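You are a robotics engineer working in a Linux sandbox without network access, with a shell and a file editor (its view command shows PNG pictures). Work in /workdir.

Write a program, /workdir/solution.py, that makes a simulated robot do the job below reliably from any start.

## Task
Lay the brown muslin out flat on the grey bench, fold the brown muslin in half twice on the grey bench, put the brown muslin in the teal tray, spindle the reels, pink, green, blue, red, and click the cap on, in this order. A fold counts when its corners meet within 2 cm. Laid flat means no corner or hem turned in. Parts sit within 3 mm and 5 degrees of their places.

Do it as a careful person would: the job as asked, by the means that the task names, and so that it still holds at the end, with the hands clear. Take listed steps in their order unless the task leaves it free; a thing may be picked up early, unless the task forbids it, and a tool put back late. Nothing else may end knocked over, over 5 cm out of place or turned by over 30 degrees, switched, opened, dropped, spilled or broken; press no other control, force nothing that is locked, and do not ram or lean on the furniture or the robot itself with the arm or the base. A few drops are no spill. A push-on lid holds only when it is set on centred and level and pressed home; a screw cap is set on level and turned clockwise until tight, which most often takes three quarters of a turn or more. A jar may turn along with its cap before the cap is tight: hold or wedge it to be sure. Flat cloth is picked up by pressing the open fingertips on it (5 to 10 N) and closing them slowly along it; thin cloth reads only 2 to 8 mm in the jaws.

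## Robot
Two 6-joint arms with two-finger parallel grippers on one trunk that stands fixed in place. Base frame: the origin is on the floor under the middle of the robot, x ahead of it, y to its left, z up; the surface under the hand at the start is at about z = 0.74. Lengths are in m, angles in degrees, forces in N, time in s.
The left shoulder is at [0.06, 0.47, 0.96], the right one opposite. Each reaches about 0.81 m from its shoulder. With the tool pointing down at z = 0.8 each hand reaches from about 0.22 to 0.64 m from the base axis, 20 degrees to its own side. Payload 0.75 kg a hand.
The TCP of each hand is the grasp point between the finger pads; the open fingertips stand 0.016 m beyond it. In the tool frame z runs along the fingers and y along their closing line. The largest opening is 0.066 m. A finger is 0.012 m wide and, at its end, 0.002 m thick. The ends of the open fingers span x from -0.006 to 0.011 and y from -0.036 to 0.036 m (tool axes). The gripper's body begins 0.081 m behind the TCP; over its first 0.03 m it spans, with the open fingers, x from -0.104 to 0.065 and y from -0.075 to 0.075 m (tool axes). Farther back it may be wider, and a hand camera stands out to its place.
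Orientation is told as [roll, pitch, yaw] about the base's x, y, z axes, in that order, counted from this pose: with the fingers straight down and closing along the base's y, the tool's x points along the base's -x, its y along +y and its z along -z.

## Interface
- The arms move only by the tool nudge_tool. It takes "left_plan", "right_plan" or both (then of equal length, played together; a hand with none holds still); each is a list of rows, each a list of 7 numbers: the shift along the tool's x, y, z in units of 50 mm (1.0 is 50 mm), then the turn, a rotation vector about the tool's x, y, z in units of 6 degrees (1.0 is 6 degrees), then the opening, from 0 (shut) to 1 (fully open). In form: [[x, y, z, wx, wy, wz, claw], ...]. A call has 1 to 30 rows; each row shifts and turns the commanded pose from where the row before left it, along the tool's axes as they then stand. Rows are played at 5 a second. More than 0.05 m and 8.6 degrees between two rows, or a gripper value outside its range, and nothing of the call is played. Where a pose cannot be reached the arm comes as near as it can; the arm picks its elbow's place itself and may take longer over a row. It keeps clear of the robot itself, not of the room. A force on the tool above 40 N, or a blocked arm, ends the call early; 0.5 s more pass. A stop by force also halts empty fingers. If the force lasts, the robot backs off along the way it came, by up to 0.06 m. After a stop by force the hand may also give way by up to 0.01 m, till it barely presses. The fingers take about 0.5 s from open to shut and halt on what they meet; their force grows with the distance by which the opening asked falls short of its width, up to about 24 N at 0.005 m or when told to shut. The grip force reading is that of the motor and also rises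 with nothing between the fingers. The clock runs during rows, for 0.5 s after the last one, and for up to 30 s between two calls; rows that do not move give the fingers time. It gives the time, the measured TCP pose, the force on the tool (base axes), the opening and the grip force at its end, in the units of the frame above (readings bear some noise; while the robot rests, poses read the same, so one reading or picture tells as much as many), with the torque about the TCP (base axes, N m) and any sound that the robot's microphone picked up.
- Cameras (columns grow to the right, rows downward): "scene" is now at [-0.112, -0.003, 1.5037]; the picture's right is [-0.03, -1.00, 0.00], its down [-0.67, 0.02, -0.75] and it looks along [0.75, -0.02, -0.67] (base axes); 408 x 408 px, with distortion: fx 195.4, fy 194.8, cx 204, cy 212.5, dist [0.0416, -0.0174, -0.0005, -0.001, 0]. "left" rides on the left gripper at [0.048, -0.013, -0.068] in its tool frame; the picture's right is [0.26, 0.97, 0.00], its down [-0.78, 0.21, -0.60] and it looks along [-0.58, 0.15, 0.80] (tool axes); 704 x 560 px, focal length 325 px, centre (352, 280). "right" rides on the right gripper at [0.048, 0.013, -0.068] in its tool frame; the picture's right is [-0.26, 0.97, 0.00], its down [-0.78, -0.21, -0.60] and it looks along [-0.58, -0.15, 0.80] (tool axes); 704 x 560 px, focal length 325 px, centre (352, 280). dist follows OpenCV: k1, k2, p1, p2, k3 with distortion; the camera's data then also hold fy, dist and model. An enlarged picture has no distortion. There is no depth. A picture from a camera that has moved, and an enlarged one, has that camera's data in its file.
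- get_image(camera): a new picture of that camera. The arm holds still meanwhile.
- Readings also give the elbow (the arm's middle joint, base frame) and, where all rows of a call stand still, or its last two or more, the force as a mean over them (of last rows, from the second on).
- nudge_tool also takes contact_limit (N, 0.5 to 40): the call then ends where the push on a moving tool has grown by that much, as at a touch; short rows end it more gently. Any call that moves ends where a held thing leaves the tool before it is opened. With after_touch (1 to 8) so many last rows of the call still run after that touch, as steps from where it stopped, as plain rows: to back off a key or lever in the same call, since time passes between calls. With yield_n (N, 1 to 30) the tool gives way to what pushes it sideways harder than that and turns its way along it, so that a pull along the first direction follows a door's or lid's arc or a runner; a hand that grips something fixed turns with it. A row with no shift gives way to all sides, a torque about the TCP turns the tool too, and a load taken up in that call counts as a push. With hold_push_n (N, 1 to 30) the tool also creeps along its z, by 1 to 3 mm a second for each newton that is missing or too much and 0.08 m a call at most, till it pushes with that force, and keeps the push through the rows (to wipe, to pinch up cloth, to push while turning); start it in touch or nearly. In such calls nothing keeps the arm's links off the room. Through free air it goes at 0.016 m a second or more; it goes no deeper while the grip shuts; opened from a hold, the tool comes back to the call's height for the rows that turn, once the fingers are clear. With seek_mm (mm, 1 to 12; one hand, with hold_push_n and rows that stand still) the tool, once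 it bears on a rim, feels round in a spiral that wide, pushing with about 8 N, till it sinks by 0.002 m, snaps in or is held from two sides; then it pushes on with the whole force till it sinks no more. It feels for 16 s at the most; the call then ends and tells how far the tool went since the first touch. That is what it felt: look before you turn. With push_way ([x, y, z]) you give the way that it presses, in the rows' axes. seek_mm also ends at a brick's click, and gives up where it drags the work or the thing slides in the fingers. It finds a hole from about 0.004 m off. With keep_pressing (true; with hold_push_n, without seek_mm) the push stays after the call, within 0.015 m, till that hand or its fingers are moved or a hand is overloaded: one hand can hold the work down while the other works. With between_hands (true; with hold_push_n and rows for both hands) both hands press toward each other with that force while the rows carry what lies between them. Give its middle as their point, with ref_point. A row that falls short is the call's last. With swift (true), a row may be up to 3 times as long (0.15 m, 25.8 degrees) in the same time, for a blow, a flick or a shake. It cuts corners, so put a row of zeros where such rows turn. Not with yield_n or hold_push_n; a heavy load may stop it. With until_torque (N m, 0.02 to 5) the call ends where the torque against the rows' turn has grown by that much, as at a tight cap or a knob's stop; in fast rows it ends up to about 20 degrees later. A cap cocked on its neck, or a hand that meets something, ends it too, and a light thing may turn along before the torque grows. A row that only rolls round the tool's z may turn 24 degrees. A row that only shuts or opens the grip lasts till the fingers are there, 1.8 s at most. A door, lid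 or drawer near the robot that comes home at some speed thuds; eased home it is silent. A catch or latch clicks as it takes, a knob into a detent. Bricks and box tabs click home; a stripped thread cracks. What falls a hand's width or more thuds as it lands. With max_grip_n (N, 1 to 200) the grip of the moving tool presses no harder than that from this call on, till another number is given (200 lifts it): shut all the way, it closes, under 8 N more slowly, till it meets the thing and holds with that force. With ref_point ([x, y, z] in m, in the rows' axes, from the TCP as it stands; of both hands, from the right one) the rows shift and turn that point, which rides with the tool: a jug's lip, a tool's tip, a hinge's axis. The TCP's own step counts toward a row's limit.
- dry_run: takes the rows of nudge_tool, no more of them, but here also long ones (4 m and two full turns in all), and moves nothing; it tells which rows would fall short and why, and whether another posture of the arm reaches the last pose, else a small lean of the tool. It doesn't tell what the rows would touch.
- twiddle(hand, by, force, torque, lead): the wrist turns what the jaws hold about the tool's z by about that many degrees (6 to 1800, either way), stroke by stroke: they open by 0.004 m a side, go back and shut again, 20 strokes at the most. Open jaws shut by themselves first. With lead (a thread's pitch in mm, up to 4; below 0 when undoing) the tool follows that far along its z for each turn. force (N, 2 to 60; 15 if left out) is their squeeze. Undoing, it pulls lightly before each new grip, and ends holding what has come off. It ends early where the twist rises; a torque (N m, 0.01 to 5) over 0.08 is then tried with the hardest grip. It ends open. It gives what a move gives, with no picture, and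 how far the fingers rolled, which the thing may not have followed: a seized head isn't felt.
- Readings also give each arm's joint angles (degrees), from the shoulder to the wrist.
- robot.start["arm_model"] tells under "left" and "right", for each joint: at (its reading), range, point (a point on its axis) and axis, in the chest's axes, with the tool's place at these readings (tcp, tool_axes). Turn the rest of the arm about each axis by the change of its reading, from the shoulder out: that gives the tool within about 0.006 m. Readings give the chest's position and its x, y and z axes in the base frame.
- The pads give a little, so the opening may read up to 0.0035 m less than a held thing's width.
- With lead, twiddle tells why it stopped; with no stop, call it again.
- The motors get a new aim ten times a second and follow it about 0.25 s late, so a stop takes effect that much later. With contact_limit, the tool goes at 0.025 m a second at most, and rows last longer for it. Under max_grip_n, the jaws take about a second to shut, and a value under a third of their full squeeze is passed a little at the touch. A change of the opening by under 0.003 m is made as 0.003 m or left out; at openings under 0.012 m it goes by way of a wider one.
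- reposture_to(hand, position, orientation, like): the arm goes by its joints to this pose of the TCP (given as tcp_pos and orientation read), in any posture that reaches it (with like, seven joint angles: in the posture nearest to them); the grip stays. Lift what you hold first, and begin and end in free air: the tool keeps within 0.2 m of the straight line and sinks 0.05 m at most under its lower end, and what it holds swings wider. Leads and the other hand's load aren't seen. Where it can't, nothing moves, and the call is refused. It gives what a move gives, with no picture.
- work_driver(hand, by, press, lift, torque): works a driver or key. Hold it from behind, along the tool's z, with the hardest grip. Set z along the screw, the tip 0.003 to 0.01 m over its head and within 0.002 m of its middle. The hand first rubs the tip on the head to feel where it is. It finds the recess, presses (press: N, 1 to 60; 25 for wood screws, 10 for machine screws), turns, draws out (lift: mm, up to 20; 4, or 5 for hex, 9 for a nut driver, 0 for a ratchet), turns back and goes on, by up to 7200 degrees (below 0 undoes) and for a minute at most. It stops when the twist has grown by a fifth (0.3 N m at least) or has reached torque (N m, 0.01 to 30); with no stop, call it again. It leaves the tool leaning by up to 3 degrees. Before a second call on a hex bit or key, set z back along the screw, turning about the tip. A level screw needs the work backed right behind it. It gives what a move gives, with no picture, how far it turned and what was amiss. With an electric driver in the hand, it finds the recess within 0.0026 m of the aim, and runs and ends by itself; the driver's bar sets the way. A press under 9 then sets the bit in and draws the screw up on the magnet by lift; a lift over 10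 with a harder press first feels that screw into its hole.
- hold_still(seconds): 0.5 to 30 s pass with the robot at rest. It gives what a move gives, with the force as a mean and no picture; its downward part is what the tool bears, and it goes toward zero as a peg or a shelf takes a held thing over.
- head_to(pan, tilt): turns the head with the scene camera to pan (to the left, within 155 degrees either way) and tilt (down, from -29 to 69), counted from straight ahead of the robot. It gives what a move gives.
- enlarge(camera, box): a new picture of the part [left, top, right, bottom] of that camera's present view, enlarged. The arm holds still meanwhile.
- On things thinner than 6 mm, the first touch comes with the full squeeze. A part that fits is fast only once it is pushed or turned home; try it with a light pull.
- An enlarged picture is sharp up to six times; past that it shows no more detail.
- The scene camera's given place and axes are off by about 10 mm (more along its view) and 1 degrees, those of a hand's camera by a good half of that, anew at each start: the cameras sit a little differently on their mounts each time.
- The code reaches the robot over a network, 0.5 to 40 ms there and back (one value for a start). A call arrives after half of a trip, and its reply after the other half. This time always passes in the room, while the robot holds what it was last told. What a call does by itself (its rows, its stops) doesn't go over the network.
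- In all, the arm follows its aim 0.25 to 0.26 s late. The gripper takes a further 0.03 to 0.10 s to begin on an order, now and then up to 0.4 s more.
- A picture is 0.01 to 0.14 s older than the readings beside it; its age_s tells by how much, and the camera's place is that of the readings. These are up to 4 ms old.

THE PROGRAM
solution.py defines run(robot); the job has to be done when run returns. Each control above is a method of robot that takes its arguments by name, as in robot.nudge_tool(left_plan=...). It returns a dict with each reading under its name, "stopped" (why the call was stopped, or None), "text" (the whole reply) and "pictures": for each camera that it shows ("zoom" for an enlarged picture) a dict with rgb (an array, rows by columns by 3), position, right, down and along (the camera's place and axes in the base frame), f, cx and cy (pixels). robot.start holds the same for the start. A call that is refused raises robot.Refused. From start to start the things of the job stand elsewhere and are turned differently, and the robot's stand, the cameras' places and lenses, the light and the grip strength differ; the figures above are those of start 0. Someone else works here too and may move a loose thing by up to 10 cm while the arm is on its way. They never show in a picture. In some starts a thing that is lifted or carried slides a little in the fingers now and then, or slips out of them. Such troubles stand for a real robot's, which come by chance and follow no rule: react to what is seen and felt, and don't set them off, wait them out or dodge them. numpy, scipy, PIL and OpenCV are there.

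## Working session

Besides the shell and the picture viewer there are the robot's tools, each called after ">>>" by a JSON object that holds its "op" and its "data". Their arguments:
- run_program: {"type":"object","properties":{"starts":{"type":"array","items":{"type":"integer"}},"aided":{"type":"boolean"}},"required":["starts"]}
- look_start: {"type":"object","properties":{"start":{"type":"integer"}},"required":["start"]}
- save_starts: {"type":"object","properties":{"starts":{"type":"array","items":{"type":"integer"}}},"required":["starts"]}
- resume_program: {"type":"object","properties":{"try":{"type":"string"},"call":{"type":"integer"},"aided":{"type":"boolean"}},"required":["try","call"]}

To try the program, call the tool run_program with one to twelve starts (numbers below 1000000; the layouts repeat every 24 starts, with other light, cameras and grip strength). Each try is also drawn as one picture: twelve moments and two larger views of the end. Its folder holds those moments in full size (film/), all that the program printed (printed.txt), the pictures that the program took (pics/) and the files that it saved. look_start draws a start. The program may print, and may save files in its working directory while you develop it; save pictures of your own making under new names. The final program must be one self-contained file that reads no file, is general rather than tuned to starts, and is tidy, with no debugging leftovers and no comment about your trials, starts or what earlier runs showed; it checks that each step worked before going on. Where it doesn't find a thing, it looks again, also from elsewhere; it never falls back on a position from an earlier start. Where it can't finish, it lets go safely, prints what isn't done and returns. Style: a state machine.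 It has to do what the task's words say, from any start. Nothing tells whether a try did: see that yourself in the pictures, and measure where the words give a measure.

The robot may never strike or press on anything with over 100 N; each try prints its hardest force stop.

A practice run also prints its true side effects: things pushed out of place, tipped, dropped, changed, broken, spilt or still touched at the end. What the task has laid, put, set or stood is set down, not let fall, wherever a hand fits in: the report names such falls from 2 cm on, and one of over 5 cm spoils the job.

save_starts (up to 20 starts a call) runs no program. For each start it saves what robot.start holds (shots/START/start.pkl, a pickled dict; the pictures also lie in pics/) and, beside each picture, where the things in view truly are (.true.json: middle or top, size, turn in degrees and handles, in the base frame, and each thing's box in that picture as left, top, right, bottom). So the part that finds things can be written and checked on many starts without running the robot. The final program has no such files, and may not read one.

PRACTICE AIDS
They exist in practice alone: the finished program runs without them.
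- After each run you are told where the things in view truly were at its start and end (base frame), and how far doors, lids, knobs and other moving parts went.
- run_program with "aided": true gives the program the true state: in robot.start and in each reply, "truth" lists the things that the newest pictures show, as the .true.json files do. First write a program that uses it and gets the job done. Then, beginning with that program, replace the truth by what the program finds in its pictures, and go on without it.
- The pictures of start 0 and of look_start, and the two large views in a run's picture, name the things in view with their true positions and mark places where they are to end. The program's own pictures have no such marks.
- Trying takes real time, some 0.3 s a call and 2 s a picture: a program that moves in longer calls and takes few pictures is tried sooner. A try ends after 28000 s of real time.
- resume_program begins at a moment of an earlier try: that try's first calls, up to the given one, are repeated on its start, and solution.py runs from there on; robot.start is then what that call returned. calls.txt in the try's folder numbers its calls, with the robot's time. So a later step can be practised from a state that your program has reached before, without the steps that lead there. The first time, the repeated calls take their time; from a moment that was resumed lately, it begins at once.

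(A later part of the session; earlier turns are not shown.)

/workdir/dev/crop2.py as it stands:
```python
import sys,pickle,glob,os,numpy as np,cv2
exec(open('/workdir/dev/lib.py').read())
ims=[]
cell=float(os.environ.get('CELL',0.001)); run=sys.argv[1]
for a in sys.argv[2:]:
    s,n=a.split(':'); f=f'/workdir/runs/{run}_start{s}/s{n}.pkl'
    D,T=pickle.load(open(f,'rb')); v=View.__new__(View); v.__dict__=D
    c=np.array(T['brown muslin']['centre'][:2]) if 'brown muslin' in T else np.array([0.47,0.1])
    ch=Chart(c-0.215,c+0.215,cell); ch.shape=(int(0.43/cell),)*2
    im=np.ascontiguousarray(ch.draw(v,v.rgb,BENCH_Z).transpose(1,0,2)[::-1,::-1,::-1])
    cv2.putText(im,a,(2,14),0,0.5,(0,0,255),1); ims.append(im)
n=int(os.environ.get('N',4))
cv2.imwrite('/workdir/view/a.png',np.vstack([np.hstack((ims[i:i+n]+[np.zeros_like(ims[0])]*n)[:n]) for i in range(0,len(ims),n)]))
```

View /workdir/view/a.png

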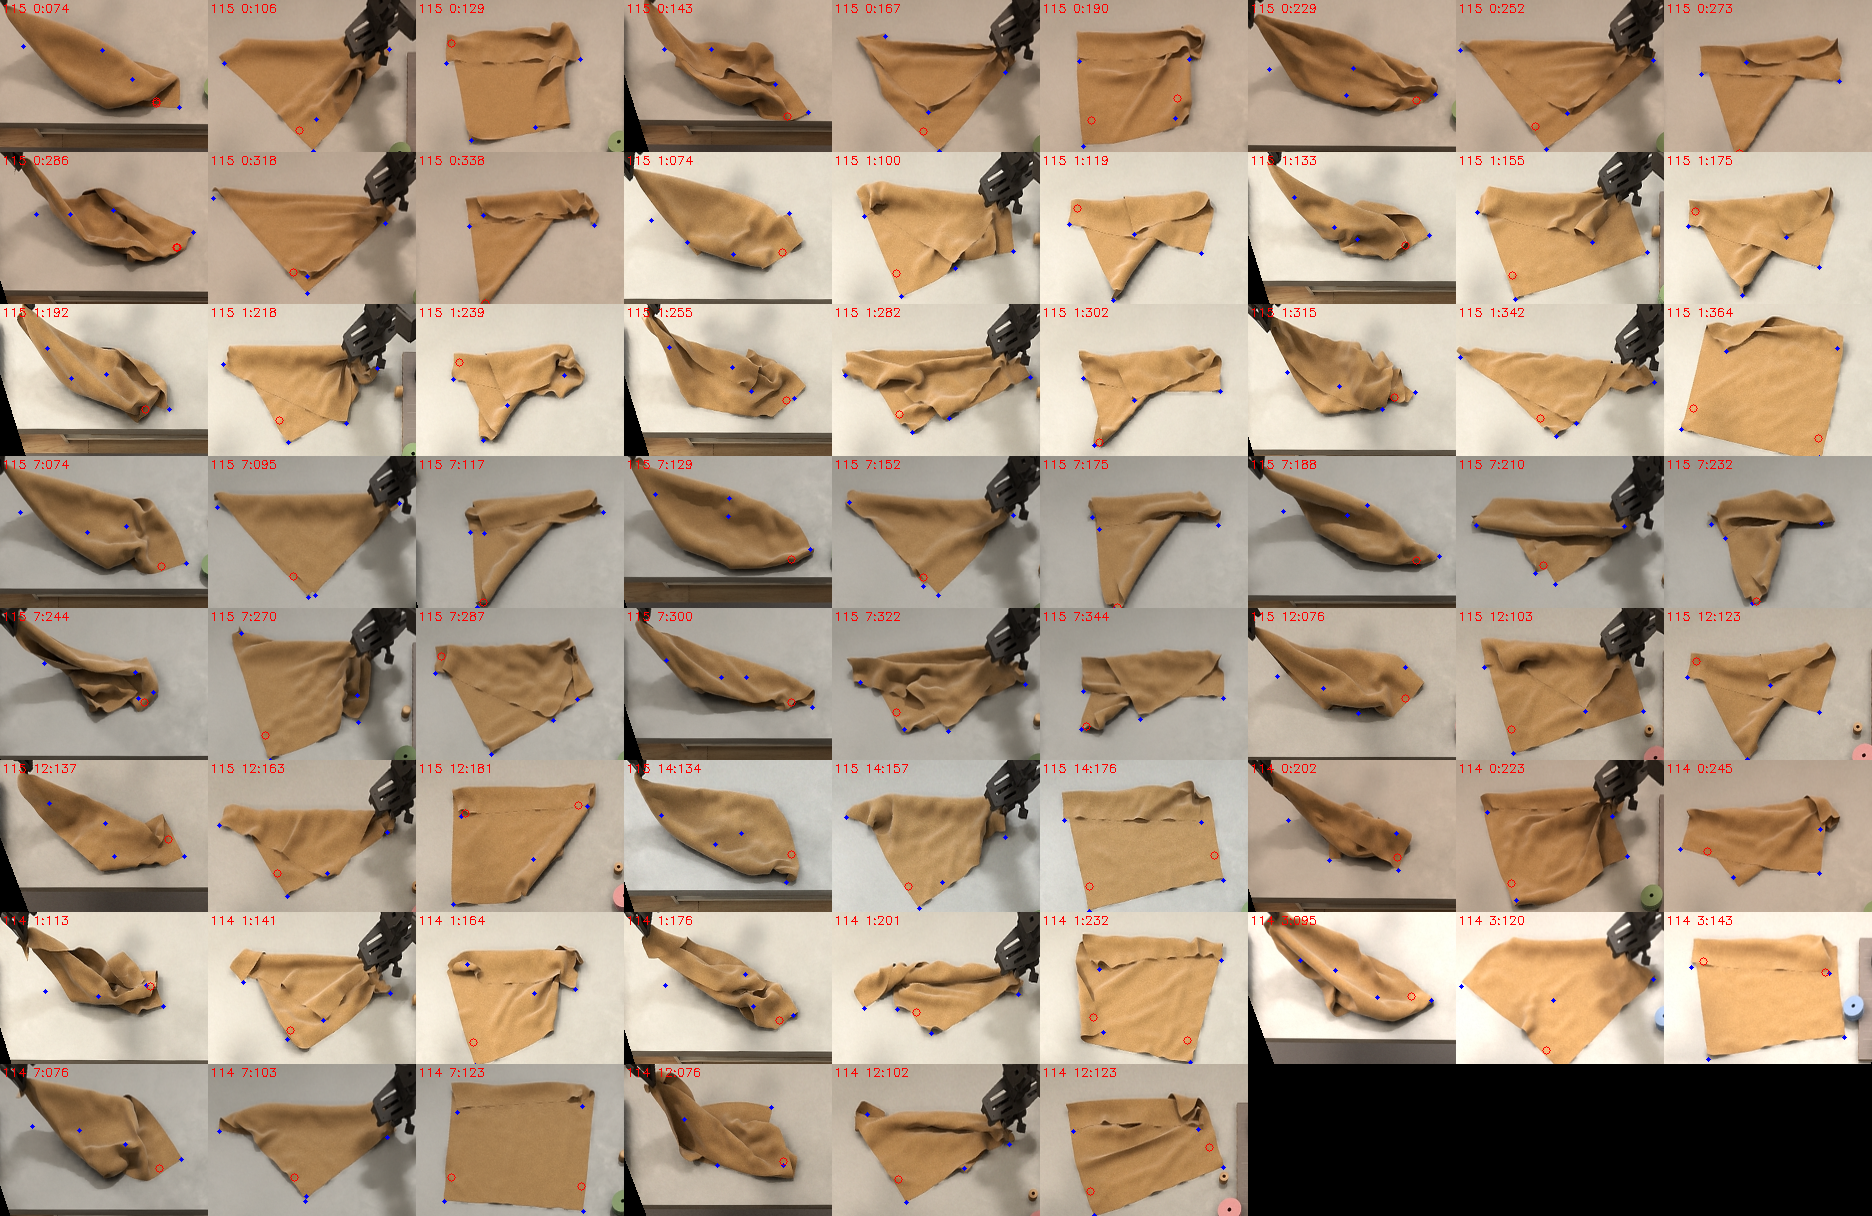

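```bash
cd /workdir; export OMP_NUM_THREADS=1; N=4 CELL=0.0011 python dev/crop2.py 115 14:176 14:210 14:246 14:390 12:215 12:248 12:283 12:348 2:047 2:067 3:047 3:068; grep -A1 -E '^s(210|246|390)' runs/115_start14/log.txt | cut -c1-200; sed -n '/^s283/,/^s350/p' runs/115_start12/log.txt | cut -c1-200; for s in 2 3; do sed -n '2,9p' runs/115_start$s/log.txt | cut -c1-200; done
```

```text
s210 share 0.95 (0.307,-0.051 a92 c0.7 b0.0) (0.656,-0.019 a98 c2.5 b3.5) (0.659,0.292 a84 c1.0 b3.5) (0.306,0.300 a93 c0.8 b0.0)
     true [[0.307, -0.053, 0.743], [0.657, -0.025, 0.741], [0.661, 0.291, 0.741], [0.305, 0.301, 0.742]] open 0.93 top 0.763
--
s246 share 0.97 (0.304,-0.043 a94 c0.8 b0.0) (0.654,-0.017 a97 c2.3 b4.0) (0.657,0.301 a85 c0.9 b2.9) (0.306,0.307 a95 c0.7 b0.0)
     true [[0.303, -0.045, 0.742], [0.655, -0.023, 0.741], [0.66, 0.3, 0.741], [0.305, 0.309, 0.742]] open 0.93 top 0.761
--
s390 share 0.96 (0.303,-0.048 a101 c0.8 b2.0) (0.651,-0.034 a97 c1.6 b2.4) (0.659,0.287 a85 c0.7 b2.5) (0.307,0.299 a94 c0.7 b0.0)
     true [[0.303, -0.048, 0.741], [0.652, -0.039, 0.741], [0.662, 0.286, 0.741], [0.308, 0.301, 0.742]] open 0.94 top 0.761
s283 share 0.96 (0.254,-0.061 a90 c0.7 b3.4) (0.589,-0.050 a85 c1.8 b2.5) (0.588,0.290 a93 c1.0 b0.0) (0.237,0.288 a95 c0.9 b3.0)
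     true [[0.59, -0.055, 0.741], [0.253, -0.06, 0.741], [0.238, 0.288, 0.744], [0.588, 0.287, 0.751]] open 0.94 top 0.758
== checkpoint 283 fold_once 457.9
s284 share 0.96 (0.254,-0.061 a90 c0.7 b3.6) (0.589,-0.050 a86 c2.0 b1.9) (0.588,0.289 a95 c1.0 b0.0) (0.237,0.288 a95 c0.9 b3.2)
     true [[0.59, -0.055, 0.741], [0.253, -0.06, 0.741], [0.238, 0.288, 0.744], [0.588, 0.287, 0.751]] open 0.94 top 0.758
  pressed edge [0.413, 0.28] yaw -89 [292 t468.0] left tip[0.4151, 0.2803, 0.7452] lean1 F[3.5, -0.6, 12.1] w0.0418
  shut [294 t472.8] left tip[0.414, 0.2795, 0.7628] lean0 F[0.5, 0.2, -2.4] w0.0019
  pressed edge [0.421, -0.039] yaw 91 [301 t478.2] right tip[0.4202, -0.0379, 0.7436] lean0 F[2.0, 2.0, 10.1] w0.0419
  shut [303 t483.3] right tip[0.4194, -0.0362, 0.7626] lean0 F[2.9, 2.6, -2.3] w0.0018
== checkpoint 304 gripped 483.3
   lifted [-7.0, 1.0, -14.0] [7.0, -1.0, 1.0] low [0.427, -0.058] [0.411, 0.289] top 0.954
   once [-7.0, 0.0, 1.0] [1.0, 2.0, -6.0] low [0.245, -0.07] [0.241, 0.28] top 0.755
== checkpoint 312 fold_twice 504.2
s313 share 0.5 (0.237,-0.070 a94 c1.0 b2.9) (0.403,-0.070 a97 c1.7 b3.2) (0.421,0.278 a86 c1.0 b0.0) (0.242,0.280 a96 c0.9 b0.0)
     true [[0.238, -0.07, 0.745], [0.245, -0.07, 0.744], [0.241, 0.28, 0.747], [0.242, 0.282, 0.741]] open 0.49 top 0.755
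   folded 1 [-10.0, -3.0, 3.0, -1.0] 1.0
  pressed edge [0.397, 0.104] yaw 0 [321 t514.0] left tip[0.3955, 0.104, 0.7443] lean0 F[-0.3, -0.1, 7.6] w0.0418
  shut [323 t518.0] left tip[0.3952, 0.1037, 0.762] lean1 F[0.2, 0.2, -2.3] w0.0018
  ridge [0.256, 0.105] [0.018, -0.0] [336 t528.3] right tip[0.2687, 0.1074, 0.7499] lean24 F[1.2, 6.7, -0.3] w0.0419
  shut [337 t529.3] right tip[0.2687, 0.1075, 0.7497] lean24 F[1.9, 6.4, 0.2] w0.0029
== checkpoint 338 gripped2 529.3
   lifted [14.0, -13.0, -21.0] [16.0, -6.0, -4.0] [10.0, -5.0, -17.0] low [0.243, 0.124] [0.243, 0.124] [0.243, 0.124] top 0.963
   laid [-20.0, 16.0, -7.0] [1.0, 11.0, -6.0] [-17.0, 11.0, -7.0] low [0.269, -0.074] [0.269, -0.074] [0.269, -0.074] top 0.762
== checkpoint 347 fetch_tray 549.6
s348 share 0.27 (0.250,-0.065 a106 c5.0 b6.0) (0.441,-0.044 a87 c1.0 b7.8) (0.414,0.124 a93 c0.8 b0.0) (0.243,0.113 a101 c3.6 b4.2)
     true [[0.249, -0.058, 0.741], [0.27, -0.063, 0.742], [0.269, -0.074, 0.748], [0.252, -0.063, 0.741]] open 0.27 top 0.762
   folded 2 [16.0, -6.0, -4.0, 2.0] 1.07
== checkpoint 348 move_tray_aside 549.6
  tray [0.365, 0.621, 0.6] true [0.366, 0.622, 0.755]
== checkpoint 349 spread 549.6
s350 share 0.27 (0.250,-0.066 a106 c5.0 b6.2) (0.441,-0.043 a86 c1.2 b8.2) (0.414,0.124 a93 c0.8 b0.0) (0.243,0.112 a101 c3.5 b4.0)
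== checkpoint 45 move_tray_aside 66.7
  tray [0.395, 0.292, -4.788] true [0.398, 0.294, 0.755]
s047 share 0.22 (0.459,-0.015 a117 c2.5 b0.0) (0.591,-0.004 a104 c4.8 b0.0) (0.601,0.156 a101 c0.9 b0.0) (0.464,0.156 a113 c4.4 b0.0)
     true [[0.463, 0.051, 0.741], [0.492, -0.041, 0.751], [0.485, 0.111, 0.779], [0.514, 0.216, 0.774]] open 0.21 top 0.807
  pressed across [0.52, 0.194] yaw -89 [55 t86.1] left tip[0.5215, 0.1941, 0.7471] lean0 F[3.8, -3.4, 10.6] w0.0659
  shut [57 t95.1] left tip[0.5201, 0.1949, 0.7625] lean1 F[2.3, -0.7, -4.8] w0.0067
== checkpoint 65 move_tray_aside 111.4
  tray [0.356, 0.035, 39.659] true [0.341, 0.03, 0.803]
== checkpoint 45 move_tray_aside 67.5
  tray [0.433, 0.305, -11.441] true [0.437, 0.306, 0.755]
s047 share 0.21 (0.512,-0.010 a90 c8.3 b13.4) (0.642,0.055 a107 c3.5 b4.5) (0.573,0.234 a113 c4.0 b0.0) (0.448,0.124 a192 c9.3 b36.0)
     true [[0.497, 0.088, 0.741], [0.506, 0.001, 0.745], [0.502, 0.145, 0.789], [0.527, 0.238, 0.746]] open 0.19 top 0.81
  pressed on [0.535, 0.204] yaw -104 [56 t87.7] left tip[0.535, 0.2028, 0.7487] lean0 F[-1.5, 0.9, 6.9] w0.0416
  shut [58 t97.0] left tip[0.5349, 0.2024, 0.7644] lean0 F[3.2, -1.4, -4.9] w0.0076
== checkpoint 66 move_tray_aside 113.9
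  tray [0.368, 0.004, -41.932] true [0.349, 0.0, 0.803]
```

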